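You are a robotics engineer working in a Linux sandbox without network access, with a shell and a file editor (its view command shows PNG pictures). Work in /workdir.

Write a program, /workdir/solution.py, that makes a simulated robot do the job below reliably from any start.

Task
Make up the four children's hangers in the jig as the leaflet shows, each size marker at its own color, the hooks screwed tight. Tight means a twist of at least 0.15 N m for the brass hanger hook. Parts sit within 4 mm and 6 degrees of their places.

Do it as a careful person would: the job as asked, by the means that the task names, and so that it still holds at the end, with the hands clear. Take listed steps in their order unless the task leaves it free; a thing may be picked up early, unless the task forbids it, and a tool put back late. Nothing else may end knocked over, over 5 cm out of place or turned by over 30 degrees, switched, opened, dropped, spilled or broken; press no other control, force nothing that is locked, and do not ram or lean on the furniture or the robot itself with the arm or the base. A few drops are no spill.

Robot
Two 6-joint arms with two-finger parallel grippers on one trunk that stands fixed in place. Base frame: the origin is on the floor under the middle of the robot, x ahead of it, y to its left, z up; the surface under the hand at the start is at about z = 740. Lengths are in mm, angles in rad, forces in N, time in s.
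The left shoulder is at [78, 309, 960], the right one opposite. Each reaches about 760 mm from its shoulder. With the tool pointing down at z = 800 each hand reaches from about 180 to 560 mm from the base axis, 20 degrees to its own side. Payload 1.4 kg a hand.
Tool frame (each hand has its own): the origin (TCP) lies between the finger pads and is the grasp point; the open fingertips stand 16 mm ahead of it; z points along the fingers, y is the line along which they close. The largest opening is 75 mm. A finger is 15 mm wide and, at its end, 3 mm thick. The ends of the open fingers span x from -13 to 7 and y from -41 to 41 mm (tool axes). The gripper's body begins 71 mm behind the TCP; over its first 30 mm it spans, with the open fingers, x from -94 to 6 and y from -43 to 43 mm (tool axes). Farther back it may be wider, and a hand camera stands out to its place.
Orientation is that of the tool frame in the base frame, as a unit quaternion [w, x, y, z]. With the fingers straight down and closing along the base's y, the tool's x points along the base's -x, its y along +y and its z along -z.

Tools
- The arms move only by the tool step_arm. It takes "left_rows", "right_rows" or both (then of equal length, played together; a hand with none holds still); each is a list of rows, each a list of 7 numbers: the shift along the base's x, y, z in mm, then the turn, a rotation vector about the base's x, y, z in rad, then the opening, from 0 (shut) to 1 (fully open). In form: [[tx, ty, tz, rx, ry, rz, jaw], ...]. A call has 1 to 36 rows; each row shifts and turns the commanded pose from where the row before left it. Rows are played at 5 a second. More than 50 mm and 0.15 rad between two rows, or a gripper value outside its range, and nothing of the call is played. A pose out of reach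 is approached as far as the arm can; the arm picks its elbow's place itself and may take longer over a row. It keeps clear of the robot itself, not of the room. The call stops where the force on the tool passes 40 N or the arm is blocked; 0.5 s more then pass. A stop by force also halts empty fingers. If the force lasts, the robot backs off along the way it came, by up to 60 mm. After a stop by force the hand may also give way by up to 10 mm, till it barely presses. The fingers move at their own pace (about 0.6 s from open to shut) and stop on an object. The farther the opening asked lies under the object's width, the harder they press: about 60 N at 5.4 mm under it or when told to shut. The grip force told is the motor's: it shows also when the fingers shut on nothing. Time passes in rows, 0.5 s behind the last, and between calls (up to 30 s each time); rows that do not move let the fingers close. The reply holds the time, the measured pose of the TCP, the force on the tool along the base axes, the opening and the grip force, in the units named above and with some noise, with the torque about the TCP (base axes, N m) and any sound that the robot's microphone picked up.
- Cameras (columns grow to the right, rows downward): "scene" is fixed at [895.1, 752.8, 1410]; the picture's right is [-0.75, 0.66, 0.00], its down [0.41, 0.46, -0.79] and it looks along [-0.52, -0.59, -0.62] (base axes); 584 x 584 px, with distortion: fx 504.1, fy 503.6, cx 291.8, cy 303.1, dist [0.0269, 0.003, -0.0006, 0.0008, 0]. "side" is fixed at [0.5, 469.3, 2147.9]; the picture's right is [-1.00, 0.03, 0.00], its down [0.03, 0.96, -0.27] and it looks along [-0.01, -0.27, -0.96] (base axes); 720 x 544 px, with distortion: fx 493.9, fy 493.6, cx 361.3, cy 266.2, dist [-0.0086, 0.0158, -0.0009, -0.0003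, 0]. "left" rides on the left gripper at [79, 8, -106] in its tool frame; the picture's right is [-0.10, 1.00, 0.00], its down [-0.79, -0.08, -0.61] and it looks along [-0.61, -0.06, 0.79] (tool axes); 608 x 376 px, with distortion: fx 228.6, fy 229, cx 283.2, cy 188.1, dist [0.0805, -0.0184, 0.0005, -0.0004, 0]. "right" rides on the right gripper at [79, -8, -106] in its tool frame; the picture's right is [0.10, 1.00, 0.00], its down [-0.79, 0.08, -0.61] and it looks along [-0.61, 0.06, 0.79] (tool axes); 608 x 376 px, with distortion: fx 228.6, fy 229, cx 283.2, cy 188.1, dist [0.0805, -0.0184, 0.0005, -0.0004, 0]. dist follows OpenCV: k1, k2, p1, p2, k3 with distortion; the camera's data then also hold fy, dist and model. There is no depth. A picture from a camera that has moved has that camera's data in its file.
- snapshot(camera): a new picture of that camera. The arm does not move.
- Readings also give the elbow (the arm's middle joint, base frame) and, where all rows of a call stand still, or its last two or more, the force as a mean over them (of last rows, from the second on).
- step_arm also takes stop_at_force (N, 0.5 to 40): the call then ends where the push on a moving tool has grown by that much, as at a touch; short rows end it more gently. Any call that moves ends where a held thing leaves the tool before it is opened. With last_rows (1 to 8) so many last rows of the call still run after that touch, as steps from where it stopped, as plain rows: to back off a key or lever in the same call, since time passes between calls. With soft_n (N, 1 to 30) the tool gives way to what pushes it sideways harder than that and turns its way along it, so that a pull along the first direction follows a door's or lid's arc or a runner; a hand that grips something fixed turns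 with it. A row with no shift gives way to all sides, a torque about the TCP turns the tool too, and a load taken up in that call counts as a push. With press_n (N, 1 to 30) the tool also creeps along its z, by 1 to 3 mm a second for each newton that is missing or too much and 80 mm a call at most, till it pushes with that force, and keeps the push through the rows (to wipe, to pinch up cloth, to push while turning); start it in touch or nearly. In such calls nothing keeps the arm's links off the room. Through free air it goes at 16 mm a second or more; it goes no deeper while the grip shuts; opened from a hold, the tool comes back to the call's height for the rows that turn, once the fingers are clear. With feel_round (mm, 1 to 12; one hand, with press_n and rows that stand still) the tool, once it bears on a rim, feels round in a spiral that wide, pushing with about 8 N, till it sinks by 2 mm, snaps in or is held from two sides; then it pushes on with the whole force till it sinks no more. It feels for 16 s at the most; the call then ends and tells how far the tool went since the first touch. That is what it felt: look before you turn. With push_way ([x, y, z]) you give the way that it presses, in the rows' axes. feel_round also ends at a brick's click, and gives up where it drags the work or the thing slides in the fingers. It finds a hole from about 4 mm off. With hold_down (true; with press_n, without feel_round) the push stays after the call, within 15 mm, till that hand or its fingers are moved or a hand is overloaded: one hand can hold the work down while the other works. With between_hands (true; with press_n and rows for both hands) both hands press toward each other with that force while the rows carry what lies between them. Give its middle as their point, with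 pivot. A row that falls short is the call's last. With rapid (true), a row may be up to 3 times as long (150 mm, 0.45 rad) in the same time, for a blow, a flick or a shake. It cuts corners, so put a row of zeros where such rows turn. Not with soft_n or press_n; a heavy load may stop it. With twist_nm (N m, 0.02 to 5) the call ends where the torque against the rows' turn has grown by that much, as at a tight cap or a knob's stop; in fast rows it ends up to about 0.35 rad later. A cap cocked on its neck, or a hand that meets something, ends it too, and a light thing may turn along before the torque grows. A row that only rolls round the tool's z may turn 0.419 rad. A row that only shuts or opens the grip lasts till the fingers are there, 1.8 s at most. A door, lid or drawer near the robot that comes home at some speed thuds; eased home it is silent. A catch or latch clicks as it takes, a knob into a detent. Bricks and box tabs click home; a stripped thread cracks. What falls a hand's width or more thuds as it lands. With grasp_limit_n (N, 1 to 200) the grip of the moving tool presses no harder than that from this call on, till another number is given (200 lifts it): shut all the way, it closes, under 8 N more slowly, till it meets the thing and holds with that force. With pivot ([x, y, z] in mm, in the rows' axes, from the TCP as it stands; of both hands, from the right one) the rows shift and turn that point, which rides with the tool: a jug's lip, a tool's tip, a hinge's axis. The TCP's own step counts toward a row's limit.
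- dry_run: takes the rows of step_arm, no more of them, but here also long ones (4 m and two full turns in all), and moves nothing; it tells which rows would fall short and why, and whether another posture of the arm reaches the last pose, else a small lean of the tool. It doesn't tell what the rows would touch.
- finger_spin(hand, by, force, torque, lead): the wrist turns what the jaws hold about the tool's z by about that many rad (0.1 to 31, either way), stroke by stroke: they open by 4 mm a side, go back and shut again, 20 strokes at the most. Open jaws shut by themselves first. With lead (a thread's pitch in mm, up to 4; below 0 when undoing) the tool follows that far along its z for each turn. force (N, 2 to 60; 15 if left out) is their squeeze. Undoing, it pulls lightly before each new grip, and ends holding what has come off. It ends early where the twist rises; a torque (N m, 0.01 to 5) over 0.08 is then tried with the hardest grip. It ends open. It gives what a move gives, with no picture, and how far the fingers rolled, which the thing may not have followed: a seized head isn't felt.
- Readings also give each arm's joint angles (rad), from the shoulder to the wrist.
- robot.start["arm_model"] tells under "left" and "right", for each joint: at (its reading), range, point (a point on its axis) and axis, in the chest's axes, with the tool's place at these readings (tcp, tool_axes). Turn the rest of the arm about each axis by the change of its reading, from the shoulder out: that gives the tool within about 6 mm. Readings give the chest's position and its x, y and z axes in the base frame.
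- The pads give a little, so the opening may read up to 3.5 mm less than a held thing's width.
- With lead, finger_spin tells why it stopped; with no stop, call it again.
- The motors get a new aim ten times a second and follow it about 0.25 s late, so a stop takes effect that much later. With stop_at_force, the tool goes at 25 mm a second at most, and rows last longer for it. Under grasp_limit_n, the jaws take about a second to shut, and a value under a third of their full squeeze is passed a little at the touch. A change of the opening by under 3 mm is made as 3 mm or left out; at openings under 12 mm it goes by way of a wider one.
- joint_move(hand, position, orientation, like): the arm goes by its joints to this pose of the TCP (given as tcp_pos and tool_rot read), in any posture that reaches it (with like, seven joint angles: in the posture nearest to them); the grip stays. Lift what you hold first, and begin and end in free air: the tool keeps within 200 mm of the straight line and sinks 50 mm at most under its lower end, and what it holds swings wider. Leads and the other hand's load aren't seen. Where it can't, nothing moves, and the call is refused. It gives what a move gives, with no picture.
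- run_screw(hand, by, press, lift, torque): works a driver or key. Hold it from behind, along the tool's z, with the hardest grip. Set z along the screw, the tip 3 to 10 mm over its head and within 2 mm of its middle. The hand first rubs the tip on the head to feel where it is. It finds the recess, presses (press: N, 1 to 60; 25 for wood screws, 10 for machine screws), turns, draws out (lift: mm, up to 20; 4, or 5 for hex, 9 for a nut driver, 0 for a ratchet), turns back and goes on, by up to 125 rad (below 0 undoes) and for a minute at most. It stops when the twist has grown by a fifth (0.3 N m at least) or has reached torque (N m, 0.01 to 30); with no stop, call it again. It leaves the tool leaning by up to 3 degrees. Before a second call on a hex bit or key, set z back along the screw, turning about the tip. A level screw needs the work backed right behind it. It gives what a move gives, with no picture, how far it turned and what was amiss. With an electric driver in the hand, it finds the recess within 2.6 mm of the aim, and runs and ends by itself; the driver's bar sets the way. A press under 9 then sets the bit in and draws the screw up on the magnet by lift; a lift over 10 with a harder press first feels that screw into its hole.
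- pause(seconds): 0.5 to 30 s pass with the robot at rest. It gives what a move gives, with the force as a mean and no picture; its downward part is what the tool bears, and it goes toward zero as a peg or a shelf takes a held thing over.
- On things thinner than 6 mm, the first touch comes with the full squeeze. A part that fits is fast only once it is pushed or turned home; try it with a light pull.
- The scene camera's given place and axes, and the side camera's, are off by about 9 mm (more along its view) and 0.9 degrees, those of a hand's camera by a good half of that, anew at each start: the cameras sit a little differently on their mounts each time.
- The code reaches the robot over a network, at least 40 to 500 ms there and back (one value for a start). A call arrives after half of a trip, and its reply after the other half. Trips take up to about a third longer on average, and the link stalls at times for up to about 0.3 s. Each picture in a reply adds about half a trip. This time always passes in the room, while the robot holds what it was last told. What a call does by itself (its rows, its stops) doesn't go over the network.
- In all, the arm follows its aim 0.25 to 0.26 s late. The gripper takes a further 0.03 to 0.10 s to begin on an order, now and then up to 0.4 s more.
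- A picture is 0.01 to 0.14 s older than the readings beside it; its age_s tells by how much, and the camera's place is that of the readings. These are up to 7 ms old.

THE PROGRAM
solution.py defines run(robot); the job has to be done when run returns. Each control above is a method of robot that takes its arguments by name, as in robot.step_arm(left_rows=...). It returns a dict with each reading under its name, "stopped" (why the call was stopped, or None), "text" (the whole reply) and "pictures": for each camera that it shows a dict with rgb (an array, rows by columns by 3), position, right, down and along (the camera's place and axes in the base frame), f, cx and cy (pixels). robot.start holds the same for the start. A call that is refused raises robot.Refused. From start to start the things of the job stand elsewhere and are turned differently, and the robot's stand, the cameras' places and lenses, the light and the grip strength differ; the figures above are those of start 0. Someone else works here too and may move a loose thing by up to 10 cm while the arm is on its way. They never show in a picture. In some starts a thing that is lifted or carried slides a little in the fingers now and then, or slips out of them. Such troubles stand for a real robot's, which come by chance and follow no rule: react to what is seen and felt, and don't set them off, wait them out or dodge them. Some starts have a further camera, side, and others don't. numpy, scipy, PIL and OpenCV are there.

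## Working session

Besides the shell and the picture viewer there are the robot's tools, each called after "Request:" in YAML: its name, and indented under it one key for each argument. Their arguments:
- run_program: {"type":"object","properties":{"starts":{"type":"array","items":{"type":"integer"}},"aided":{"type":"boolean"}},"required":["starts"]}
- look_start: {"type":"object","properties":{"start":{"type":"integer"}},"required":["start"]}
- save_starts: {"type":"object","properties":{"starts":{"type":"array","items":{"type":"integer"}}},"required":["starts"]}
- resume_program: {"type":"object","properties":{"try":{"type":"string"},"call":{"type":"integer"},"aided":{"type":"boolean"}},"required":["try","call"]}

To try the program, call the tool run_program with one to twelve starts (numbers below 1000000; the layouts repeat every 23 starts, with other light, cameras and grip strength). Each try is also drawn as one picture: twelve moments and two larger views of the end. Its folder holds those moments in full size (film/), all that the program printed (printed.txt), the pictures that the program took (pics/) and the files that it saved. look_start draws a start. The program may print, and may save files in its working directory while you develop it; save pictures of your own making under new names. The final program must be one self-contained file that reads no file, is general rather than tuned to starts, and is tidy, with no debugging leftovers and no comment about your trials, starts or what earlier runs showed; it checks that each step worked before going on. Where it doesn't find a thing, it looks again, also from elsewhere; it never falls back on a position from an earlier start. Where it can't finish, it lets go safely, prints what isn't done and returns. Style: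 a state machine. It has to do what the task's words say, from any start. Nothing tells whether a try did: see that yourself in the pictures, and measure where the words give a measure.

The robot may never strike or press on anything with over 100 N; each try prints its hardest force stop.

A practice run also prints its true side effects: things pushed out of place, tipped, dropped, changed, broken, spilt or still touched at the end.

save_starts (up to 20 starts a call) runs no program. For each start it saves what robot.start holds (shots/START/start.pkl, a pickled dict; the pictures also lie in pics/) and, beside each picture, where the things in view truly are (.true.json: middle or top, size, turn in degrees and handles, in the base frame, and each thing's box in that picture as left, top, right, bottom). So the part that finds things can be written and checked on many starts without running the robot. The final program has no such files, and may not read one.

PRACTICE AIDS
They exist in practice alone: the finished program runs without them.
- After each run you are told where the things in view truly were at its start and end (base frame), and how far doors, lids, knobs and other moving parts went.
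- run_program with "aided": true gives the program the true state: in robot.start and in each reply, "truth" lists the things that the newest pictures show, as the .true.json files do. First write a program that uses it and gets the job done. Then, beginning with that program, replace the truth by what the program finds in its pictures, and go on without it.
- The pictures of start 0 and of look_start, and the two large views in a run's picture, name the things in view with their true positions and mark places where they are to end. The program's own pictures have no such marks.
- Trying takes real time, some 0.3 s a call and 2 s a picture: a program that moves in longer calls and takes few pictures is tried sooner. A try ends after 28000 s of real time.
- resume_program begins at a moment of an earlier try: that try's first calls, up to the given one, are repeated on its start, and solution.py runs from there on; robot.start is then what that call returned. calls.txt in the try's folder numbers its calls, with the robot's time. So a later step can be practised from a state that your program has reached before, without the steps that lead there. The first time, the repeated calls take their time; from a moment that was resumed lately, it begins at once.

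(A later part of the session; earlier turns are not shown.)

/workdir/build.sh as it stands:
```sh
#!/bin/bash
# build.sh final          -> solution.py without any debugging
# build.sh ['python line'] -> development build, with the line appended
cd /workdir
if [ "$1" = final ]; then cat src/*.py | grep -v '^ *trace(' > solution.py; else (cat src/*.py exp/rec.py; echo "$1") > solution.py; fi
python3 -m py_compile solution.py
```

```bash
cd /workdir && cat src/k_jig.py src/l_mount.py
```

```text
# ======================================================================================
# Drawing the jig to where the left hand can turn a hook over each of its slots
# ======================================================================================

def distance_to_boxes(points, places, half):
    """For each place (x, y, yaw) of a rectangle, how near the nearest of the points is."""
    dx, dy = points[:, 0] - places[:, :1], points[:, 1] - places[:, 1:2]
    cos, sin = np.cos(places[:, 2:]), np.sin(places[:, 2:])
    return np.hypot(np.maximum(np.abs(dx * cos + dy * sin) - half[0], 0), np.maximum(np.abs(dy * cos - dx * sin) - half[1], 0)).min(1)


def better_jig_place(world):
    """A pose worth drawing the jig to; None if it stands well enough."""
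    frame = world.fixture("jig")
    now = np.array([frame[0, 3], frame[1, 3], heading(frame[:3, 0])])
    things = np.vstack([apply(part.pose, part.shape.points[::len(part.shape.points) // 25 + 1]) for part in world.loose()])
    rims = np.vstack([world.footprint("rack"), world.footprint("mat"), things])

    def plate_room(places):
        return distance_to_boxes(rims, places, SHAPES["jig"].high)

    def drawback(places):
        studs = places[:, None, :2] + np.array(SLOTS)[:, None] * np.c_[np.cos(places[:, 2]), np.sin(places[:, 2])][:, None]
        reach = np.linalg.norm(studs - arm_base("left")[:2], axis=2)
        margin, overhang = places[:, 0] - world.edge, world.edge - studs[..., 0].min(1)
        faults = [(reach.max(1) - 405) / 10, (230 - reach.min(1)) / 10, (70 - margin) / 5, (overhang - 0.25 * margin + 25) / 18,
                  (12 - plate_room(places)) / 5, (45 - distance_to_boxes(things, places, (105, 130))) / 16]
        return (np.maximum(faults, 0) ** 2).sum(0)

    def blocked(place):
        return np.inf if plate_room(np.linspace(now, place, 16)).min() < min(5.0, plate_room(now[None])[0] - 1) else 0.0

    options, bearable = [], drawback(now[None])[0] - 2
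    for swing in np.arange(-75, 76, 7.5) * DEG:
        places = np.array([(x, y, now[2] + swing) for x in np.arange(280, 500, 8) for y in np.arange(80, 340, 8)])
        costs = drawback(places) + np.linalg.norm(places[:, :2] - now[:2], axis=1) / 100 + abs(swing) / (30 * DEG)
        options += [pair for pair in zip(costs, places) if pair[0] < bearable]
    best = cheapest(options, blocked)
    trace("jig at", now / (1, 1, DEG), drawback(now[None]), "to", None if best is None else (best / (1, 1, DEG), drawback(best[None])), "edge", world.edge)
    return None if best is None else flat_pose(best[0], best[1], TABLE, best[2])


def draw_jig(arm, goal):
    """Take the jig by a pair of its walls and slide it over the table."""
    world, options = arm.world, []
    start, obstacles = world.fixture("jig"), world.solids(["jig"])
    for x, y, side, pitch in itertools.product(SLOTS, (0, -20, 20), (1, -1), (0, 10, 20, 30)):
        local = pad_at(np.array([x, y, JIG_TOP - 12]), tool_axes(side * math.pi / 2, pitch * DEG), 16)
        effort = max(strain(arm, blend(start, goal, share) @ local) for share in (0, 0.5, 1))
        options.append((abs(x) / 40 + abs(y) / 40 + pitch / 10 + effort, local))
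    local = cheapest(options, lambda local: max(crowding(arm, frame @ local, 42.0, obstacles) for frame in (start, goal)))
    if local is None:
        raise Setback("the jig cannot be reached")
    arm.jaws(42.0)
    arm.travel(shifted(start @ local, EZ * 45))
    if arm.observe().seen.get("jig", 0) < 0.3:
        raise Setback("the jig is not where it was")
    descend(arm, world.fixture("jig") @ local, 34.0)
    arm.shut(70)
    if abs(arm.opening - WALLS) > 4:
        raise Setback("the fingers missed the jig")
    length, angle = apart(start, goal)
    count, lead = math.ceil(max(length / 14, angle / (4 * DEG))), np.r_[0, 0, 2.0, 0, 0, 0]
    for step in range(1, count + 10):
        wanted = arm.as_read(blend(start, goal, min(1.0, step / count)) @ local)
        if arm.follow([pose(wanted[:3, 3] + lead[:3], turn(lead[3:]) @ wanted[:3, :3])], 6.0, rest=1):
            break
        behind = np.r_[wanted[:3, 3] - arm.read[:3, 3], turn_vector(wanted[:3, :3] @ arm.read[:3, :3].T)]
        trace("  drag", step, behind / [1, 1, 1, DEG, DEG, DEG], lead / [1, 1, 1, DEG, DEG, DEG], arm.force, arm.moment)
        if step >= count and norm(behind[:2]) < 6 and abs(behind[5]) < 3 * DEG:
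            break
        lead += 0.45 * behind
        lead *= np.repeat([min(1.0, 90 / norm(lead[:3])), min(1.0, 0.7 / norm(lead[3:]))], 3)
    arm.follow([arm.read], 15.0, rest=2)
    frame = arm.tool @ inverse(local)
    world.rig.place("jig", SHAPES["jig"], (frame[0, 3], frame[1, 3], heading(frame[:3, 0])), Rig.PLACE / 2)
    arm.jaws(42.0)
    back_off(arm, 45.0)


def find_jig_again(arm):
    """Measure the jig where it is believed to be, or else search round there."""
    world = arm.world
    before = world.fixture("jig")
    views = look_round(arm, before[:3, 3] + EZ * 20, 270.0, (-55, 0, 50))
    trace("jig seen", [view.seen for view in views], show(before, world.fixture("jig")))
    if views and np.median([view.seen.get("jig", 0) for view in views]) > 0.38:
        return
    if not find_fixture(world, "jig", views, (before[1, 3] - 150, before[1, 3] + 150)):
        raise Setback("the jig is not to be seen")
    x, y, yaw = world.rig.values[world.rig.fixtures["jig"]]
    world.rig.place("jig", SHAPES["jig"], (x, y, heading(before[:3, 0]) + wrap(yaw - heading(before[:3, 0]), math.pi)), Rig.PLACE / 5)
    for view in views:
        world.learn(view)


# ======================================================================================
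# Putting a hanger together
# ======================================================================================

# Heights of the parts' origins over the body's foot when they are home.
SEATS = {"body": 0.0, "ring": BODY_TOP + 4.2, **dict.fromkeys(COLOURS, BODY_TOP + 16.7), "hook": BODY_TOP + 24.8}
HOPS = [(0, 0)] + [tuple(level(angle * DEG)[:2] * radius) for radius, angles in (
    (2.0, (0, 180, 60, 240, 120, 300)), (3.7, (0, 180, 30, 210, 150, 330, 90, 270, 60, 240, 120, 300))) for angle in angles]
TWIST = 0.3
IN_SLOT = np.array([4, 4, 2, 3 * DEG, 3 * DEG, 2 * DEG])


def hanger(world, slot, count=4):
    """The lowest parts of a hanger as one shape, and its pose."""
    parts = world.stack(slot)[:count]
    frame = parts[0].pose
    return Group([(part.shape, inverse(frame) @ part.pose) for part in parts]), frame


def measure_hanger(world, slot, views, spread=IN_SLOT, spans=WIDE_SPANS):
    """Move a hanger to where the views show it. Gives the share of its edges that agree."""
    parts, (shape, before) = world.stack(slot), hanger(world, slot)
    frame, agreed = max((fit(shape, before, views, spread, world.solids(parts), some) for some in (spans, spans[-3:])), key=lambda r: r[1] or 0)
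    if (agreed or 0) > 0.35:
        for part in parts:
            part.put(frame @ inverse(before) @ part.pose)
    trace("  hanger", slot, agreed, "moved", apply(frame, EZ * STUD_TOP) - apply(before, EZ * STUD_TOP), "off", slot_error(world, slot) / [1, 1, 1, DEG, DEG, DEG])
    return agreed or 0.0


def slot_error(world, slot):
    """How the hanger is off its place, at the height of the stud's tip."""
    body = world.stack(slot)[0].pose
    place = max(slot_poses(world, slot), key=lambda frame: frame[:3, 0] @ body[:3, 0])
    return difference(place @ pose(EZ * STUD_TOP), body @ pose(EZ * STUD_TOP))


def look_at_hanger(arm, slot, sides=(-55, 0, 55)):
    return look_round(arm, apply(slot_poses(arm.world, slot)[0], EZ * 70), 185.0, sides)


def hold_over(arm, slot, height):
    """Bring the held part over its place and measure it there. Gives the pose at which it is to meet that place."""
    world, kind = arm.world, arm.held.kind
    tool = mounting_pose(arm, kind, arm.hold, slot)
    if tool is None:
        raise Setback("the %s cannot be brought to its place as it is held" % kind)
    base = world.fixture("jig") if kind == "body" else world.stack(slot)[0].pose
    local = inverse(base) @ tool @ arm.hold
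    arm.travel(shifted(tool, EZ * height))
    view = look_at_load(arm)
    if view.seen.get("jig", 1) < 0.25:
        raise Setback("the jig is not where it was")
    if kind != "body" and measure_hanger(world, slot, [view], IN_SLOT / 8, (3, 2, 2)) < 0.3:
        raise Setback("the hanger is not where it was")
    return (world.fixture("jig") if kind == "body" else world.stack(slot)[0].pose) @ local @ inverse(arm.hold)


def hop_to(arm, tool, hop, height):
    """Stand still over a pose, off it by so much toward the camera and to the side."""
    toward = unit(tool[:3, 0] * (1, 1, 0))
    above = shifted(tool, toward * hop[0] + np.cross(EZ, toward) * hop[1] + EZ * height)
    arm.line(above)
    arm.settle(above, 0.45)


def sink(arm, tool, depth):
    """Aim so far under the pose. Gives how far under it the hand has got."""
    arm.push(EZ * (tool[2, 3] - depth - arm.aim[2, 3]), 3.0, rest=1)
    return tool[2, 3] - arm.tool[2, 3]


def lower_into_slot(arm, tool):
    near = shifted(tool, EZ * 4)
    arm.line(near, 5.0)
    arm.settle(near, 0.5, 3)
    depth = sink(arm, tool, 2.0)
    trace("  seated", arm.tool[:3, 3] - tool[:3, 3], arm.force)
    return depth


def seat_body(arm, slot):
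    tool = hold_over(arm, slot, 48.0)
    for aside in (0, 2, -2, 4, -4):
        hop_to(arm, tool, (0, aside), 31.0)
        if sink(arm, tool, -18.0) > -22.0:
            lower_into_slot(arm, tool)
            let_go(arm, "jig", slot)
            return back_off(arm, 50.0)
        arm.push(EZ * 13)
    raise Setback("the body does not go into its slot")


def thread_disc(arm, slot):
    """Feel for the stud with the disc's hole, and slide the disc down it."""
    kind = arm.held.kind
    for hops in (HOPS[:7], HOPS):
        tool = hold_over(arm, slot, 32.0)
        for hop in hops:
            hop_to(arm, tool, hop, 2.5)
            first = sink(arm, tool, 4.0)
            second = sink(arm, tool, 7.0) if first > 0.8 else first
            trace("  hop", np.array(hop), first, second, arm.tool[:2, 3] - tool[:2, 3], arm.force)
            if second - first > 1.5 and second > 3.5:
                sink(arm, tool, STUD_TOP + SHAPES[kind].high[2] - SEATS[kind] - 0.5)
                trace("  down", arm.tool[:3, 3] - tool[:3, 3], arm.force)
                let_go(arm, "jig", slot, 12.0)
                return back_off(arm)
            sink(arm, tool, -4.0)
        sink(arm, tool, -15.0)
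    raise Setback("the %s does not go onto the stud" % kind)


def lifts_hanger(arm, slot):
    """Raise the held hook a little and see whether the hanger comes along, as it does once the thread has taken."""
    world, low = arm.world, arm.tool[2, 3]
    arm.push(EZ * (low + 9.5 - arm.aim[2, 3]), 4.0, rest=1)
    rise, view, (shape, frame) = arm.tool[2, 3] - low, arm.observe(), hanger(world, slot)
    spread = np.array([0.7, 0.7, 0.7, 1.5 * DEG, 1.5 * DEG, DEG])
    left, lifted = (fit(shape, shifted(frame, EZ * z), [view], spread, world.solids(world.stack(slot)), (2.5, 2, 2))[1] or 0 for z in (0, rise))
    trace("  lift test", rise, left, lifted)
    return lifted > max(left, 0.3)


def start_hook(arm, slot):
    """Set the hook's nut on the stud and turn it until the thread holds it."""
    world = arm.world
    for hops in (HOPS[:3], HOPS[:7], HOPS[7:15]):
        tool = hold_over(arm, slot, 14.0)
        tip = apply(tool, arm.hold[:3, 3])
        for hop in hops:
            hop_to(arm, tool, np.array(hop) * 1.3, 3.0)
            depth = sink(arm, tool, 5.0)
            trace("  hop", np.array(hop), depth, apply(arm.tool, arm.hold[:3, 3]) - tip, arm.force)
            if lifts_hanger(arm, slot):
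                sink(arm, tool, depth + 2.0)
                arm.spin(tip, -130 * DEG, -0.4)
                part = arm.held
                let_go(arm, "jig", slot, 22.0)
                body = world.stack(slot)[0].pose
                return part.put(body @ flat_pose(0, 0, STUD_TOP - 1.5, heading(body[:3, :3].T @ part.pose[:3, 0])))
        sink(arm, tool, -12.0)
    raise Setback("the hook's thread does not take")


def tighten(arm, point, idle):
    """Turn on in small steps. Tells whether the twist has grown to what is asked."""
    for _ in range(12):
        if arm.room(turned_about(arm.aim, point, turn(-EZ * 3 * DEG))) < 0.03:
            break
        arm.spin(point, -2.5 * DEG)
        arm.push(np.zeros(3), rest=1)
        trace("   twist", arm.twist(), arm.moment, arm.force)
        if abs(arm.twist()) - idle > TWIST:
            return True
    return False


def screw_hook(arm, slot):
    """Turn the hook home by half turns, gripping its loop anew for each."""
    world, grips = arm.world, list(loop_grips((8,)))
    hook, idle = world.stack(slot)[-1], 0.05
    for stroke in range(24):
        point = hook.pose[:3, 3]
        frame = flat_pose(*point, heading(hook.pose[:3, 0]))
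        frame[:3, 3] += apply(hook.pose, EZ * LOOP_CENTRE) - apply(frame, EZ * LOOP_CENTRE)

        def swing(tool):
            return wrap(heading(-tool[:3, 0]) - arm.bearing(point))

        grip = min(grips, key=lambda g: abs(swing(frame @ g.local) - 12 * DEG))
        tool = frame @ grip.local
        if apart(arm.aim, tool)[0] > 12:
            arm.jaws(grip.opening)
            arm.travel(shifted(tool, EZ * 25))
        else:
            arm.jaws(53.0)
            arm.push(EZ * 1.5)
            arm.spin(point, swing(tool) - swing(arm.aim))
        arm.line(tool)
        arm.settle(tool, 0.8, 2)
        arm.shut(SQUEEZE["hook"])
        if not 1.8 < arm.opening < WIRE + 2.5:
            raise Setback("the fingers missed the hook's loop")
        stopped = arm.spin(point, -88 * DEG - swing(tool), -1.5, twist_nm=0.2)
        hook.tight = bool(stopped) and tighten(arm, point, idle)
        turned = swing(arm.tool) - swing(tool)
        trace("  stroke", stroke, round(swing(tool) / DEG), round(turned / DEG), arm.twist(), arm.moment, arm.force, arm.tool[:3, 3] - tool[:3, 3])
        hook.put(hook.pose @ flat_pose(0, 0, turned / (2 * math.pi), turned))
        if hook.tight:
            arm.follow([arm.read], 5.0)
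            arm.jaws(grip.opening)
            return back_off(arm, 30.0)
        idle = idle if stopped else min(0.15, abs(arm.twist()))
    raise Setback("the hook does not get tight")


def measure_on_stud(world, part, views):
    """How far above its seat a ring, marker or hook is; None if the views do not show it on the stud."""
    body, best = world.stack(part.slot)[0].pose, (0.0, None)
    yaw = heading(body[:3, :3].T @ part.pose[:3, 0])
    yaws = yaw + np.arange(0, 360, 20) * DEG if part.kind == "hook" else [yaw]
    spread = np.array([0.8, 0.8, 3, 2 * DEG, 2 * DEG, 10 * DEG])
    for angle, height in itertools.product(yaws, (0, 4)):
        frame, agreed = fit(part.shape, body @ flat_pose(0, 0, SEATS[part.kind] + height, angle), views, spread, world.solids([part]))
        best = max(best, (agreed or 0, frame), key=lambda result: result[0])
        if best[0] > 0.7:
            break
    trace("  on stud", part.kind, best[0], None if best[1] is None else (inverse(body) @ best[1])[:3, 3] - EZ * SEATS[part.kind])
    if best[0] < 0.35:
        return None
    local = inverse(body) @ best[1]
    part.put(body @ flat_pose(0, 0, local[2, 3], heading(local[:3, 0])))
    return local[2, 3] - SEATS[part.kind]


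def straighten(arm, slot):
    """Lift a finished hanger a little by its hook and set it down in the middle of its slot."""
    world = arm.world
    parts = world.stack(slot)
    body, hook = parts[0].pose, parts[-1]
    place = max(slot_poses(world, slot), key=lambda frame: frame[:3, 0] @ body[:3, 0])
    grip = best_grip(arm, hook, list(loop_grips((0, 8, 15))))
    if grip is None:
        raise Setback("the hanger cannot be reached")
    tool = hook.pose @ grip.local
    arm.jaws(grip.opening)
    arm.travel(shifted(tool, EZ * 25))
    arm.observe()
    descend(arm, tool, 16.0)
    arm.shut(SQUEEZE["hook"])
    lower_into_slot(arm, place @ inverse(body) @ arm.tool)
    for part in parts:
        part.put(place @ inverse(body) @ part.pose)
    arm.jaws(grip.opening)
    back_off(arm, 30.0)
```

```bash
cd /workdir && cat src/m_job.py exp/rec.py mock.py dev.py
```

```text
# ======================================================================================
# The job, as a state machine
# ======================================================================================

# Each arm first looks at these y from above, then at (y, yaw, pitch, roll) from many sides.
OVERVIEW = {"left": (520, 380, 230), "right": (-200, -60, 60)}
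TOUR = {"left": [(480, 70, 0, 0), (480, 30, 20, 20), (400, -20, -12, -15), (200, -70, 5, -10), (60, -45, 25, 0),
                 (200, -10, -12, 18), (200, 60, 5, 0), (300, 0, 30, 0)],
        "right": [(120, 75, 10, 0), (100, 40, 25, 15), (-60, 25, -12, -18), (-100, 75, 0, 0), (-100, 0, 25, 0),
                  (-200, -20, -10, 18), (-150, -70, 5, 0), (-80, -40, 20, -15)]}
FIXTURES = {"jig": ("left", (0, 400)), "rack": ("left", (250, 800)), "mat": ("right", (-400, 150))}
LAYERS = ("body", "ring", "size marker", "hook")
PATIENCE = 14


class Job:
    """Each state does one step, checks it, and returns the next state. A Setback leads to the state `recover`."""

    def __init__(self, robot):
        self.robot, self.world = robot, World()
        self.left, self.right = (Arm(robot, hand, self.world) for hand in HANDS)
        self.resume = self.survey
        self.kind = self.slot = self.part = None
        self.attempts, self.given_up, self.inspected = collections.Counter(), set(), set()

    def run(self, state):
        while state:
            try:
                state = state()
            except (Setback, self.robot.Refused) as setback:
                print("Setback: %s." % setback)
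                self.attempts["setbacks"] += 1
                state = self.recover if self.attempts["setbacks"] < 6 * PATIENCE else None

    def tires_of(self, what, patience=PATIENCE):
        self.attempts[what] += 1
        return self.attempts[what] > patience

    def nearer_arm(self, point):
        return self.left if point[1] > 40 else self.right

    def survey(self):
        """Look the table over with both hand cameras, calibrate the arms on the fixtures, and find the parts."""
        if self.tires_of("survey", 3):
            return self.finish
        world, shift = self.world, 25 * (self.attempts["survey"] - 1)
        own, views = [], {hand: [] for hand in HANDS}
        for arm in (self.left, self.right):
            arm.jaws(WIDEST)
            sights = [((420, y), 330, (0, 0, 0)) for y in OVERVIEW[arm.hand]] + [((460, y), 290, angles) for y, *angles in TOUR[arm.hand]]
            for (x, y), distance, angles in sights:
                tool = arm.vantage(np.array([x + shift, y, TABLE]), distance + shift, *np.array(angles) * DEG)
                if tool is not None:
                    own += [arm.look()] * (arm.jaw > 0)
                    arm.travel(tool)
                    if arm.jaw > 0:
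                        own.append(arm.look())
                        arm.shut(20)
                    views[arm.hand].append(arm.look())
            arm.park()
        every = views["left"] + views["right"]
        for view in own:
            world.rig.learn(view, ["fingers"])
        for name, (hand, within) in FIXTURES.items():
            if not (name in world.rig.fixtures or find_fixture(world, name, views[hand][:3], within) or find_fixture(world, name, views[hand][3:], within)):
                raise Setback("the %s is not to be seen" % name)
        for view in every:
            world.learn(view)
        world.white = {hand: table_hue(views[hand]) for hand in HANDS}
        world.rig.refresh(every)
        if not read_patches(world, every):
            raise Setback("the colour patches are not to be seen")
        for view in own:
            world.rig.learn(view, ["fingers"])
        for view in every:
            world.learn(view)
        world.rig.refresh(every)
        for y in RACK_SLOTS:
            world.add("body", "rack", world.fixture("rack") @ pose((0, y, PLATE)))
        take_stock(world, [view for view in every if min(view.seen.values(), default=0) > 0.4])
        world.mark_bounds(every)
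        self.left.margin = self.right.margin = 0.06
        trace("survey", world.patches, world.edge, [{k: round(q, 2) for k, q in view.seen.items()} for view in every[::4]])
        trace(" | ".join("%s %s %d %.2f" % (part.kind, part.at.round(), tilt_of(part.pose) / DEG, part.grade) for part in world.parts))
        self.resume = self.place_jig
        return self.place_jig

    def place_jig(self):
        if self.attempts["jig"]:
            find_jig_again(self.left)
        goal = better_jig_place(self.world)
        if goal is None or self.tires_of("jig", 5):
            self.resume = self.choose
            return self.choose
        draw_jig(self.left, goal)
        return self.place_jig

    def needs(self):
        """What is still to be mounted, as (layer, slot), in the leaflet's order and the far slots first."""
        world = self.world
        for layer in range(len(LAYERS)):
            origin = world.fixture("rack")[:3, 3] if layer == 0 else arm_base("left")
            for slot in sorted(range(len(SLOTS)), key=lambda k: -norm(slot_poses(world, k)[0][:3, 3] - origin)):
                stack = world.stack(slot)
                if len(stack) <= layer or not stack[layer].done:
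                    yield layer, slot

    def choose(self):
        world = self.world
        need = next((need for need in self.needs() if need[1] not in self.given_up), None)
        if need is None:
            return self.inspect
        layer, self.slot = need
        if self.tires_of(need):
            self.given_up.add(self.slot)
            return self.choose
        self.kind = world.patches[self.slot] if layer == 2 else LAYERS[layer]
        trace("==", self.kind, self.slot, self.attempts[need])
        if len(world.stack(self.slot)) > layer:
            self.part = world.stack(self.slot)[layer]
            return self.check
        goal = slot_poses(world, self.slot)[0][:3, 3] if layer == 0 else arm_base("left")
        self.part = min(world.loose(self.kind), default=None,
                        key=lambda part: norm(part.at - goal) / 100 + part.trials + 3 * (part.grade < SURE) - 2 * (part is self.part))
        return self.seek if self.part is None else self.fetch

    def seek(self):
        """Look for a missing part: first where one was last lost, then all over the table."""
        world, random = self.world, np.random.default_rng(self.attempts["seek"])
        self.attempts["seek"] += 1
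        places = [np.r_[x, y, TABLE] + np.r_[random.uniform(-40, 40, 2), 0] for x in (370, 590) for y in (-260, -80, 90, 270, 480)]
        if world.last_loss is not None:
            near = np.r_[world.last_loss[:2], TABLE]
            places = [near] + sorted(places, key=lambda place: norm(place - near))
        for place in places:
            take_stock(world, look_round(self.nearer_arm(place), place, 270.0, (-45, 0, 45)), [self.kind], place)
            if world.loose(self.kind):
                break
        return self.choose

    def fetch(self):
        """Get the part into the left hand as it is to be mounted, or else bring it a step nearer to that."""
        world, part, slot, left, right = self.world, self.part, self.slot, self.left, self.right
        handy = upright(part) and norm((part.at - arm_base("left"))[:2]) < 530
        take_stock(world, look_round(left if handy else self.nearer_arm(part.at), part.at), [part.kind], part.at)
        if part not in world.parts:
            return self.choose
        if upright(part):
            grip = best_grip(left, part, mounting_grips(part.kind), lambda g: mounting_pose(left, part.kind, g.hold, slot) is not None)
            if grip:
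                pick(left, part, grip)
                return self.mount
        grip = best_grip(right, part, offering_grips(part.kind), lambda g: meeting(right, left, part.kind, g.hold, slot) is not None)
        if grip:
            pick(right, part, grip)
            return self.pass_on
        spots = free_spots(world, part)[:3]
        for arm in sorted((left, right), key=lambda arm: arm is not self.nearer_arm(part.at)):
            grip = best_grip(arm, part, carrying_grips(world, part), lambda g: resting_pose(arm, part, g.hold, g.opening, spots) is not None)
            if grip:
                pick(arm, part, grip)
                set_down(arm, grip.firm)
                return self.choose
        if part.kind == "hook" and rake(self.nearer_arm(part.at), part):
            return self.choose
        raise Setback("there is no way to take the %s" % part.kind)

    def pass_on(self):
        plan = meeting(self.right, self.left, self.kind, self.right.hold, self.slot)
        if plan is None:
            raise Setback("the %s cannot be passed on as it is held" % self.kind)
        hand_over(self.right, self.left, *plan)
        return self.mount

    def mount(self):
        self.left.make_way(slot_poses(self.world, self.slot)[0][:3, 3])
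        {"body": seat_body, "hook": start_hook}.get(self.kind, thread_disc)(self.left, self.slot)
        self.part.grade = 1.0
        return self.screw if self.kind == "hook" else self.check

    def screw(self):
        screw_hook(self.left, self.slot)
        return self.check

    def check(self):
        """Look at the part just mounted. One that is not home counts as loose again; a hook is screwed on."""
        world, part, slot = self.world, self.part, self.slot
        views = look_at_hanger(self.left, slot, (-55, 0, 55) if part.kind in ("body", "hook") else (-45, 45))
        if part.kind == "body":
            seen, error = measure_hanger(world, slot, views) > 0.35, slot_error(world, slot)
            part.done = seen and norm(error[:3]) < 2.5 + 0.4 * part.trials and norm(error[3:]) < 4 * DEG
        else:
            measure_on_stud(world, part, views)
            measure_hanger(world, slot, views, IN_SLOT / 2)
            height = measure_on_stud(world, part, views)
            seen = height is not None
            part.done = seen and height < 2.5 and (part.tight or part.kind != "hook")
        if not seen:
            world.lose(part, part.at)
        elif not part.done and part.kind == "hook":
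            return self.screw
        elif not part.done:
            part.slot, part.trials = None, part.trials + 1
        return self.choose

    def inspect(self):
        """Look at each finished hanger once more, and straighten one that has shifted in its slot."""
        world = self.world
        for slot in set(range(len(SLOTS))) - self.given_up - self.inspected:
            self.part = None
            measure_hanger(world, slot, look_at_hanger(self.left, slot))
            error = slot_error(world, slot)
            if norm(error[:3]) < 2.2 and norm(error[3:]) < 3 * DEG:
                self.inspected.add(slot)
            elif self.tires_of(("inspect", slot), 3):
                self.inspected.add(slot)
                if norm(error[:3]) > 4 or norm(error[3:]) > 6 * DEG:
                    print("Not done: the hanger at the %s patch does not sit straight." % world.patches[slot])
            else:
                straighten(self.left, slot)
            return self.inspect
        return self.finish

    def free_hands(self):
        """Put down what is held, open what is shut on something, and lift the hands."""
        for arm in (self.right, self.left):
            if arm.held and not self.tires_of(("put down", self.attempts["setbacks"] // 3), 2):
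                back_off(arm, 25.0)
                set_down(arm)
            if arm.held:
                self.world.lose(arm.held, arm.tool[:3, 3])
                arm.held = None
            if arm.jaw == 0:
                arm.jaws(arm.opening + 16)
            if arm.clearance(arm.tool, self.world.solids(), enough=25.0) < 25:
                back_off(arm)

    def recover(self):
        if self.part:
            self.part.trials += 1
        self.free_hands()
        if self.resume == self.choose and self.left.observe().seen.get("jig", 1) < 0.3:
            find_jig_again(self.left)
        return self.resume

    def finish(self):
        self.resume = self.finish
        self.free_hands()
        self.right.park()
        self.left.park()

    def report(self):
        if not self.world.patches:
            return print("Not done: the jig, the rack and the mat were not all found, so nothing was mounted.")
        for layer, slot in self.needs():
            print("Not done: the %s at the %s patch." % (LAYERS[layer], self.world.patches[slot]))
        if not any(self.needs()):
            print("All four hangers are made up.")


def run(robot):
    job = Job(robot)
    job.run(job.survey)
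    job.report()


import glob, os, pickle, time, traceback
np.set_printoptions(suppress=True,precision=1,linewidth=400)
def show(a,b): return difference(a,b)/[1,1,1,DEG,DEG,DEG]
def show_in(tool,a,b): return np.r_[tool[:3,:3].T@(b[:3,3]-a[:3,3]),tool[:3,:3].T@turn_vector(b[:3,:3]@a[:3,:3].T)/DEG]
TRACE=[]
def fmt(x):
    if isinstance(x,(float,np.floating)): return '%.2f'%x
    if isinstance(x,dict): return '{'+' '.join(f'{k}:{fmt(v)}' for k,v in x.items())+'}'
    if isinstance(x,(list,tuple)): return '('+' '.join(map(fmt,x))+')'
    return ' '.join(str(x).split()) if isinstance(x,np.ndarray) else str(x)
def trace(*a):
    r=Rec.one
    with open('trace.txt','a') as f: f.write(f'{r.n:4d} '+' '.join(map(fmt,a))+'\n')
class Rec:
    one=None
    def __init__(s,robot):
        Rec.one=s; s.r=robot; s.start=robot.start; s.Refused=robot.Refused; s.n=0; s.t=robot.start.get('t',0); s.log=[]; s.keep(robot.start,'start',{})
    def keep(s,o,name,kw):
        s.log.append(dict(o,call=name,kw=kw,n=s.n,pictures={c:{k:v for k,v in p.items() if k!='rgb'} for c,p in (o.get('pictures') or {}).items()}))
    def __getattr__(s,name):
        def f(**kw):
            s.n+=1; o=getattr(s.r,name)(**kw); s.keep(o,name,kw); s.last=o; s.t=o.get('t',s.t)
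            for line in o.get('text','').split('\n'):
                if any(w in line.lower() for w in ('sound','heard','thud','click','crack')): trace('SOUND',line[:200])
            return o
        return f
    def save(s): pickle.dump(s.log,open('log.pkl','wb'))
def dump(job,name):
    w=job.world; r=job.robot; ix=lambda p: w.parts.index(p) if p in w.parts else None
    os.makedirs('st',exist_ok=True)
    pickle.dump(dict(rig={k:q for k,q in vars(w.rig).items() if k!='shapes'},world={k:q for k,q in vars(w).items() if k not in('rig','arms','parts','keep_out')},
      keep_out=[(s.low,s.high,p) for s,p in w.keep_out],state=name,resume=job.resume.__name__,part=ix(job.part),
      job={k:q for k,q in vars(job).items() if k not in('robot','world','left','right','resume','part')},
      parts=[{k:q for k,q in vars(p).items() if k not in('shape','rig')} for p in w.parts],n=r.n,number=next(View.numbers),
      arms={h:dict({k:q for k,q in vars(a).items() if k not in('robot','world','rig','held')},held=ix(a.held)) for h,a in w.arms.items()}),open(f'st/{r.n:04d}_{name}.pkl','wb'))
def restore(job,f):
    w=job.world; s=pickle.load(open(f,'rb')); vars(w.rig).update(s['rig']); w.rig.shapes={n:SHAPES[n] for n in w.rig.fixtures}; vars(w).update(s['world'])
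    w.keep_out=[(Shape([box(*np.c_[a,b].ravel(),None,200)]),p) for a,b,p in s['keep_out']]
    for d in s['parts']:
        p=Part('ring',w.rig,'mat',np.eye(4),0); vars(p).update(d,shape=SHAPES[d['kind']]); w.parts.append(p)
    for h,d in s['arms'].items(): vars(w.arms[h]).update(d); w.arms[h].held=None if d['held'] is None else w.parts[d['held']]
    vars(job).update(s['job']); job.resume=getattr(job,s['resume']); job.part=None if s['part'] is None else w.parts[s['part']]
    View.numbers=itertools.count(s['number']+1); job.robot.n=s['n']
    return getattr(job,s['state'])
def wrap_states(job,until):
    def wrapped(name,f):
        def g(self):
            if name not in('survey','choose'): dump(self,name)
            trace('STATE',name,round(self.robot.t),'cpu',round(time.process_time()))
            if until(self,name): return None
            try: return f(self)
            except (Setback,self.robot.Refused) as e: trace('SETBACK',e,[fr.name for fr in traceback.extract_tb(e.__traceback__)][2:]); raise
        g.__name__=name; return g
    for name in ('survey','place_jig','choose','seek','fetch','pass_on','mount','screw','check','inspect','recover','finish'):
        setattr(Job,name,wrapped(name,getattr(Job,name)))
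def run(robot):
    robot=Rec(robot); wrap_states(None,UNTIL); job=Job(robot); state=job.survey
    try:
        if robot.t>0: state=restore(job,RESUME)
        BEFORE(job); job.run(state); job.report()
    except Exception: trace(traceback.format_exc()); traceback.print_exc(limit=-2)
    finally: robot.save(); trace('END',round(robot.t),'cpu',round(time.process_time()))
UNTIL=lambda job,name: job.attempts['setbacks']>12
BEFORE=lambda job: None
RESUME=None
import sys,os; sys.path.insert(0,'/workdir')
from lib0 import *
G={}; exec(compile(open('/workdir/solution.py').read(),'/workdir/solution.py','exec'),G); globals().update({k:v for k,v in G.items() if k!='__name__'})
class Mock:
    class Refused(Exception): pass
    def __init__(s,n):
        s.start=load(n); s.T={}; s.op={h:75. for h in HANDS}; s.calls=0; s.rows=0
        for h in HANDS: w,x,y,z=s.start[h+'_tool_rot']; s.T[h]=pose(s.start[h+'_tcp_pos'],Rotation.from_quat([x,y,z,w]).as_matrix())
    def reply(s):
        o=dict(stopped=None,text='',t=0)
        for h in HANDS:
            x,y,z,w=Rotation.from_matrix(s.T[h][:3,:3]).as_quat(); o.update({h+'_tcp_pos':list(s.T[h][:3,3]),h+'_tool_rot':[w,x,y,z],h+'_ft_force':[0,0,0],h+'_moment':[0,0,0],h+'_opening':s.op[h]})
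        return o
    def step_arm(s,**kw):
        s.calls+=1
        for h in HANDS:
            rows=kw.get(h+'_rows',[]); assert len(rows)<=36; s.rows+=len(rows)
            for r in rows:
                assert norm(r[:3])<=50 and norm(r[3:6])<=.15; s.T[h]=pose(s.T[h][:3,3]+r[:3],turn(r[3:6])@s.T[h][:3,:3]); s.op[h]=r[6]*75
                if joint_room(backward(h,s.T[h]))<0: print('UNREACHABLE',h,s.T[h][:3,3])
        return s.reply()
    def snapshot(s,camera):
        p=dict(s.start['pictures'][camera]); C=s.T[camera]@MOUNT[camera]; p.update(position=C[:3,3],right=C[:3,0],down=C[:3,1],along=C[:3,2])
        print('snap',camera,s.T[camera][:3,3].round(),backward(camera,s.T[camera])/DEG); return dict(pictures={camera:p})
if __name__=='__main__':
    os.chdir('/tmp'); m=Mock(int(sys.argv[1])); G['run'](m); print(m.calls,m.rows)
import sys,os,time; sys.path[:0]=['/workdir']
from lib0 import *
exec(compile(''.join(open(f).read() for f in sorted(glob.glob('/workdir/src/*.py'))),'/workdir/tmp/all.py','exec'))
open('/workdir/tmp/all.py','w').write(''.join(open(f).read() for f in sorted(glob.glob('/workdir/src/*.py'))))
np.set_printoptions(suppress=True,precision=2,linewidth=200)
def draw(p,px,fx=2,g=.8,col=(0,0,255)):
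    im=cv2.resize((255*(p.rgb[:,:,::-1]/255.)**g).astype(np.uint8),None,fx=fx,fy=fx,interpolation=cv2.INTER_CUBIC)
    for u in px: cv2.circle(im,tuple(np.round(((u+.5)*fx-.5)*16).astype(int)),12,col,-1,shift=4)
    return im
def log(run): return pickle.load(open(f'/workdir/runs/{run}/log.pkl','rb'))
def views(run):
    V=[]; op={}
    for e in log(run):
        for h in HANDS:
            if h+'_opening' in e: op[h]=e[h+'_opening']
        for h in HANDS:
            if h in (e.get('pictures') or {}): v=View(e['pictures'][h],h,op[h]); v.tag=e.get('tag','start'); V.append(v)
    return V
def calib(run,loud=False):
    V=views(run); w=World(); r=w.rig
    for v in V:
        if v.opening>70: r.learn(v,['fingers'])
    F={h:[v for v in V if v.hand==h and v.tag=='first' and v.opening<70] for h in HANDS}
    ok=[find_fixture(w,'jig',F['left'],(0,400)),find_fixture(w,'rack',F['left'],(250,800)),find_fixture(w,'mat',F['right'],(-400,150))]
    O=[v for v in V if v.opening>70]; V=[v for v in V if v.opening<70]
    for h in HANDS: w.white[h]=table_hue([v for v in V if v.hand==h])
    for v in V:
        if v.tag=='tour': w.learn(v)
    for v in V: r.set_view(v,r.values)
    ok.append(read_patches(w,V)); ok.append(w.patches)
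    for v in V: w.learn(v)
    for v in O: r.learn(v,['fingers'])
    for v in V: r.set_view(v,r.values)
    if loud:
        print(ok,' '.join(v.hand[0]+':'+','.join(f'{k[0]}{int(q*100)}' for k,q in v.seen.items()) for v in V))
        for h in HANDS: print(h,r.values[r.index[h]]/np.r_[[DEG]*11,1,1,1,[DEG]*3],np.std([v.give for v in V if v.hand==h],0)/DEG)
        print({k:r.values[i]/[1,1,DEG] for k,i in r.fixtures.items()})
    return w,V

def cached(run):
    f=f'/workdir/tmp/cal_{run}.pkl'
    if os.path.exists(f):
        st,gives=pickle.load(open(f,'rb')); w=World(); V=[v for v in views(run) if v.opening<70]
        vars(w.rig).update(st['rig']); w.rig.shapes={n:SHAPES[n] for n in w.rig.fixtures}; w.white=st['white']; w.patches=st['patches']
        for v,(g,seen) in zip(V,gives): v.give=g; v.seen=seen; w.rig.set_view(v,w.rig.values); v.mask_gripper(3)
        return w,V
    w,V=calib(run); pickle.dump((dict(rig={k:q for k,q in vars(w.rig).items() if k!='shapes'},white=w.white,patches=w.patches),[(v.give,v.seen) for v in V]),open(f,'wb')); return w,V
def state(run,name):
    import types
    w=World(); G=dict(globals()); exec(open('/workdir/exp/state.py').read(),G); G['restore'](w,types.SimpleNamespace(),glob.glob(f'/workdir/runs/{run}/state_{name}*')[0]); return w
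def overlay(v,solids,screens=(),fx=2): return draw(v,np.vstack([np.zeros((0,2))]+[v.project(v.visible(*s,screens).at) for s in solids]),fx)
```

```bash
cd /workdir && cat src/d_pic.py && cat lib0.py && cat tmp/layouts.txt | cut -c1-400 | head -50
```

```text
# ======================================================================================
# Pictures and edge fitting
# ======================================================================================

class Picture:
    """A camera's picture with its lens. `camera` is the pose (right, down, along) believed to be true."""

    def __init__(self, data):
        self.rgb = np.asarray(data["rgb"])
        self.height, self.width = self.rgb.shape[:2]
        self.focal = np.array([data["f"], data.get("fy", data["f"])], float)
        self.middle = np.array([data["cx"], data["cy"]], float)
        self.lens = np.array(data.get("dist", np.zeros(5)), float)
        u, _, vt = np.linalg.svd(np.array([data["right"], data["down"], data["along"]], float).T)
        self.told = pose(data["position"], u @ vt)
        self.camera = self.told.copy()
        self.smooth = cv2.GaussianBlur(self.rgb.astype(np.float32), (0, 0), 0.6)
        logs = np.log(self.smooth + 8)
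        self.chroma = logs[..., ::2] - logs[..., 1:2]
        self.blind = np.zeros((self.height, self.width), bool)

    @property
    def eye(self):
        return self.camera[:3, 3]

    def pixels(self, local):
        """Pixels of points given in the camera's frame."""
        depth = np.maximum(local[..., 2], 1e-3)
        x, y = np.clip(local[..., 0] / depth, -4, 4), np.clip(local[..., 1] / depth, -4, 4)
        k1, k2, p1, p2, k3 = self.lens
        r2 = np.minimum(x * x + y * y, 2.6)
        gain = 1 + r2 * (k1 + r2 * (k2 + r2 * k3))
        bent = [x * gain + 2 * p1 * x * y + p2 * (r2 + 2 * x * x), y * gain + p1 * (r2 + 2 * y * y) + 2 * p2 * x * y]
        return np.stack(bent, -1) * self.focal + self.middle

    def project(self, points):
        return self.pixels(apply(inverse(self.camera), points))

    def rays(self, pixels):
        pixels = np.asarray(pixels, float).reshape(-1, 2)
        local = np.c_[(pixels - self.middle) / self.focal, np.ones(len(pixels))]
        for _ in range(8):
            local[:, :2] += (pixels - self.pixels(local)) / self.focal * 0.9
        return unit(local @ self.camera[:3, :3].T)

    def on_level(self, pixels, z):
        rays = self.rays(pixels)
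        return self.eye + rays * ((z - self.eye[2]) / np.minimum(rays[:, 2], -1e-3))[:, None]

    def shows(self, pixels, border=3):
        inside = ((pixels > border) & (pixels < np.array([self.width, self.height]) - 1 - border)).all(-1)
        index = np.clip(np.round(pixels).astype(int), 0, [self.width - 1, self.height - 1])
        return inside & ~self.blind[index[..., 1], index[..., 0]]

    def locate(self, points):
        """The pixels of points in the room, and whether the picture shows them."""
        local = apply(inverse(self.camera), points)
        pixels = self.pixels(local)
        return pixels, self.shows(pixels) & (local[..., 2] > 20)

    def shows_well(self, shape, frame):
        return norm(apply(frame, shape.middle) - self.eye) < 430 and self.locate(apply(frame, shape.core))[1].mean() > 0.7

    @staticmethod
    def sample(image, pixels, mode=cv2.INTER_LINEAR):
        grid = np.atleast_3d(pixels.T).T.astype(np.float32)
        values = cv2.remap(image, grid[..., 0], grid[..., 1], mode, borderMode=cv2.BORDER_REPLICATE)
        return values.reshape(pixels.shape[:-1] + image.shape[2:])

    def cover(self, shape, relative, grow=0):
        """The pixels that a shape takes up; relative is its pose in the camera's frame."""
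        mask = np.zeros((self.height, self.width), np.uint8)
        for piece in shape.pieces:
            local = apply(relative, np.vstack([piece.corners, piece.marks.at[::2]]))
            corners = np.round(self.pixels(local[local[:, 2] > 5]) * 8).astype(np.int32)
            if len(corners) and isinstance(piece, Wire):
                width = round(2 * piece.half * self.focal[0] / max(local[:, 2].mean(), 20))
                cv2.polylines(mask, [corners[:len(piece.corners)]], False, 1, max(1, width), shift=3)
            elif len(corners):
                cv2.fillConvexPoly(mask, cv2.convexHull(corners), 1, shift=3)
        if grow:
            mask = cv2.dilate(mask, cv2.getStructuringElement(cv2.MORPH_ELLIPSE, (2 * grow + 1,) * 2))
        return mask > 0

    def normals(self, marks):
        """Pixels of marks given in the camera's frame, and the outward normals of their edges there."""
        pixels = self.pixels(marks.at)
        along = unit(self.pixels(marks.at + 0.3 * marks.along) - pixels)
        normals = np.c_[-along[:, 1], along[:, 0]]
        outward = ((self.pixels(marks.at + 0.3 * marks.out) - pixels) * normals).sum(1)
        return pixels, normals * np.where(outward < 0, -1, 1)[:, None]

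    def find_edges(self, marks, span):
        """Seek each mark's edge within span pixels. Gives the edge's pixels, its normals and a weight from 0 to 1."""
        pixels, normals = self.normals(marks)
        steps = np.arange(-span - 1, span + 1.01, 0.5)
        grid = pixels[:, None] + normals[:, None] * steps[None, :, None]
        along = np.c_[-normals[:, 1], normals[:, 0]][:, None]
        colours = sum(self.sample(self.smooth, grid + k * along, cv2.INTER_CUBIC) for k in (-0.8, 0, 0.8)) / 3
        drop = colours[:, :-2] - colours[:, 2:]
        strength = np.linalg.norm(drop, axis=2)
        agrees = np.where(marks.tint.any(1)[:, None], (drop * marks.tint[:, None]).sum(2) / (strength + 1e-6), 1.0)
        inner = strength[:, 1:-1]
        peaks = (inner >= strength[:, :-2]) & (inner > strength[:, 2:])
        fitting = np.clip(agrees[:, 1:-1] / 0.15 + 0.3, 0, 1)
        merit = peaks * fitting * np.sqrt(inner) * np.exp(-0.5 * (steps[2:-2] / (0.7 * span)) ** 2)
        rows, best = np.arange(len(marks)), merit.argmax(1)
        a, b, c = (strength[rows, best + k] for k in range(3))
        offset = np.clip(steps[best + 2] + 0.25 * (a - c) / np.minimum(a - 2 * b + c, -1e-6), -span, span)
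        weight = (merit.max(1) > 0) * fitting[rows, best] * np.clip((b - 3) / 14, 0, 1)
        return pixels + normals * offset[:, None], normals, weight

    def visible(self, shape, frame, screens=()):
        """The shape's edge marks in the room that this picture can show; screens are (shape, pose) pairs in the way."""
        marks = shape.edges(apply(inverse(frame), self.eye)).moved(frame)
        marks = marks[self.locate(marks.at)[1]]
        for other, place in screens:
            back = inverse(place)
            marks = marks[~other.hides(apply(back, self.eye), apply(back, marks.at), 2.0)]
        return marks

    def match(self, marks, span):
        """Marks in the room against the picture's edges: errors in pixels, their slopes per mm, and weights."""
        local = marks.moved(inverse(self.camera))
        found, normals, weights = self.find_edges(local, span)
        pixels = self.pixels(local.at)
        slopes = [((self.pixels(local.at + 0.01 * axis) - pixels) * normals).sum(1) / 0.01 for axis in self.camera[:3, :3]]
        errors = ((pixels - found) * normals).sum(1)
        return errors, np.stack(slopes, 1), weights / (1 + (errors / (0.3 * span + 0.1)) ** 2) ** 2

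    def contrast(self, marks, twists, width):
        """For each trial twist of the marks: how well colours this many pixels to either side fit their tints."""
        local = marks.moved(inverse(self.camera))
        _, normals = self.normals(local)
        moved = marks.at + twists[:, None, :3] + np.cross(twists[:, None, 3:], marks.at)
        pixels = self.project(moved)
        image = cv2.GaussianBlur(np.log(self.smooth + 12), (0, 0), 0.45 * width)
        drop = self.sample(image, pixels - normals * width) - self.sample(image, pixels + normals * width)
        grey = np.abs(marks.tint.sum(1)) > 1.5
        merit = np.clip((drop * marks.tint).sum(2) / np.where(grey, 0.9, 0.15), -0.5, 1)
        return (merit * self.shows(pixels)).mean(1)


def twist_about(point, axis):
    """A twist is (shift of the origin, turn); this one turns about an axis through a point."""
    return np.concatenate([np.cross(point, axis), axis], -1)


def twists_at(point, axes=np.eye(3)):
    """Columns: shifts along the axes, then turns about them through the point."""
    return np.vstack([np.c_[axes.T, np.zeros((3, 3))], twist_about(point, axes.T)]).T


def twist_slopes(marks, slopes):
    return np.c_[slopes, np.cross(marks.at, slopes)]


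def agreement(errors, weights):
    """The share of the marks that lie on an edge of the picture."""
    return float(np.mean((np.abs(errors) < 0.8) * np.minimum(1, weights * 2.5))) if len(errors) else 0.0
import pickle, cv2, numpy as np, json, glob
def load(s): return pickle.load(open(f'/workdir/shots/{s}/start.pkl','rb'))
def truth(s):
    th={}
    for f in glob.glob(f'/workdir/shots/{s}/pics/*.true.json'):
        for t in json.load(open(f))['things']:
            th[(t['name'],tuple(t['centre']))]=t
    return [th[k] for k in sorted(th)]
def proj(p,P):
    P=np.asarray(P,float)
    d=P-np.array(p['position'])
    z=d@np.array(p['along']); x=d@np.array(p['right'])/z; y=d@np.array(p['down'])/z
    k1,k2,p1,p2,k3=p['dist']; r2=x*x+y*y
    k=1+k1*r2+k2*r2*r2+k3*r2**3
    xd=x*k+2*p1*x*y+p2*(r2+2*x*x); yd=y*k+p1*(r2+2*y*y)+2*p2*x*y
    return np.stack([p['f']*xd+p['cx'],p['fy']*yd+p['cy']],-1)
def top(p,z=748,x0=250,x1=850,y0=-450,y1=750,s=1.0):
    xs=np.arange(x1,x0,-1/s); ys=np.arange(y1,y0,-1/s)
    X,Y=np.meshgrid(xs,ys,indexing='ij')
    uv=proj(p,np.stack([X,Y,np.full_like(X,z)],-1)).astype(np.float32)
    return cv2.remap(p['rgb'],uv[...,0],uv[...,1],cv2.INTER_CUBIC)[:,:,::-1].copy()
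def sheet(ims,cols,out,fx=1):
    ims=[cv2.resize(i,None,fx=fx,fy=fx,interpolation=cv2.INTER_CUBIC) for i in ims]
    h=max(i.shape[0] for i in ims); w=max(i.shape[1] for i in ims)
    ims=[cv2.copyMakeBorder(i,0,h-i.shape[0],0,w-i.shape[1],0) for i in ims]
    while len(ims)%cols: ims.append(ims[0]*0)
    cv2.imwrite(out,np.vstack([np.hstack(ims[i:i+cols]) for i in range(0,len(ims),cols)]))
def pics(run):
    L=pickle.load(open(f'/workdir/runs/{run}/log.pkl','rb'))
    return [(c,p,e) for e in L for c,p in e['pictures'].items()]
== start 0 ['scene', 'left', 'right', 'side']
   blue size marker [380.0, -73.0, 748.0] 124.0 0 [740.0, 756.0] 
   brass hanger hook [556.0, -176.0, 753.0] -174.0 95 [743.0, 763.0] 
   brass hanger hook [575.0, -41.0, 788.0] 7.0 0 [748.0, 828.0] 
   brass hanger hook [583.0, -106.0, 788.0] 7.0 0 [748.0, 828.0] 
   cedar ring [442.0, -68.0, 752.0] 45.0 0 [748.0, 757.0] 
   cedar ring [484.0, -132.0, 752.0] -72.0 0 [748.0, 757.0] 
   cedar ring [523.0, -62.0, 752.0] -166.0 0 [748.0, 757.0] 
   cedar ring [603.0, -285.0, 749.0] -7.0 16 [739.0, 759.0] 
   green size marker [548.0, -274.0, 756.0] 159.0 0 [748.0, 764.0] 
   hanger body [519.0, 485.0, 795.0] 1.0 0 [748.0, 842.0] 
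   hanger body [520.0, 445.0, 795.0] 1.0 0 [748.0, 842.0] 
   hanger body [521.0, 365.0, 795.0] 1.0 0 [748.0, 842.0] 
   hanger body [521.0, 405.0, 795.0] 1.0 0 [748.0, 842.0] 
   hanger jig [508.0, 170.0, 771.0] -90.0 0 [740.0, 802.0] [280.0, 140.0, 62.0]
   pink size marker [499.0, -183.0, 756.0] -113.0 0 [748.0, 764.0] 
   yellow size marker [520.0, 7.0, 750.0] -175.0 90 [736.0, 763.0] 
== start 1 ['scene', 'left', 'right', 'side']
   blue size marker [506.0, -141.0, 756.0] 16.0 0 [748.0, 764.0] 
   brass hanger hook [544.0, -205.0, 753.0] 91.0 95 [743.0, 763.0] 
   brass hanger hook [630.0, -58.0, 749.0] -69.0 87 [740.0, 758.0] 
   brass hanger hook [759.0, -62.0, 745.0] 70.0 95 [735.0, 755.0] 
   cedar ring [384.0, -185.0, 750.0] -158.0 18 [738.0, 761.0] 
   cedar ring [390.0, -18.0, 752.0] 176.0 25 [740.0, 764.0] 
   cedar ring [518.0, -59.0, 752.0] 42.0 0 [748.0, 757.0] 
   cedar ring [547.0, -282.0, 752.0] -24.0 27 [737.0, 766.0] 
   green size marker [505.0, -230.0, 756.0] 99.0 0 [748.0, 764.0] 
   hanger body [470.0, 513.0, 795.0] 8.0 0 [748.0, 842.0] 
   hanger body [476.0, 474.0, 795.0] 8.0 0 [748.0, 842.0] 
   hanger body [482.0, 434.0, 795.0] 8.0 0 [748.0, 842.0] 
   hanger body [488.0, 394.0, 795.0] 8.0 0 [748.0, 842.0] 
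   hanger jig [485.0, 210.0, 771.0] -12.0 0 [740.0, 802.0] [280.0, 140.0, 62.0]
   pink size marker [491.0, -189.0, 756.0] -36.0 0 [748.0, 764.0] 
   yellow size marker [510.0, 0.0, 752.0] -166.0 31 [738.0, 766.0] 
== start 2 ['scene', 'left', 'right', 'side']
   blue size marker [395.0, -160.0, 756.0] 44.0 0 [748.0, 764.0] 
   brass hanger hook [518.0, -228.0, 788.0] 0.0 0 [748.0, 828.0] 
   brass hanger hook [557.0, -55.0, 750.0] 152.0 102 [734.0, 766.0] 
   brass hanger hook [572.0, -140.0, 745.0] 168.0 95 [735.0, 755.0] 
   cedar ring [329.0, -194.0, 749.0] -99.0 15 [739.0, 758.0] 
   cedar ring [344.0, -81.0, 752.0] 164.0 0 [748.0, 757.0] 
   cedar ring [485.0, -270.0, 752.0] -78.0 0 [748.0, 757.0] 
   cedar ring [499.0, -46.0, 749.0] 36.0 15 [738.0, 760.0] 
   green size marker [423.0, -267.0, 756.0] 64.0 0 [748.0, 764.0] 
   hanger body [421.0, 342.0, 795.0] -3.0 0 [748.0, 842.0] 
   hanger body [423.0, 382.0, 795.0] -3.0 0 [748.0, 842.0] 
   hanger body [426.0, 422.0, 795.0] -3.0 0 [748.0, 842.0] 
   hanger body [428.0, 462.0, 795.0] -3.0 0 [748.0, 842.0] 
   hanger jig [462.0, 193.0, 771.0] -9.0 0 [740.0, 802.0] [280.0, 140.0, 62.0]
   pink size marker [485.0, -191.0, 756.0] 101.0 0 [748.0, 764.0] 
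```

```bash
cd /workdir && ./build.sh "UNTIL=lambda job,name: job.attempts['setbacks']>5"
```

```text
(no output)
```

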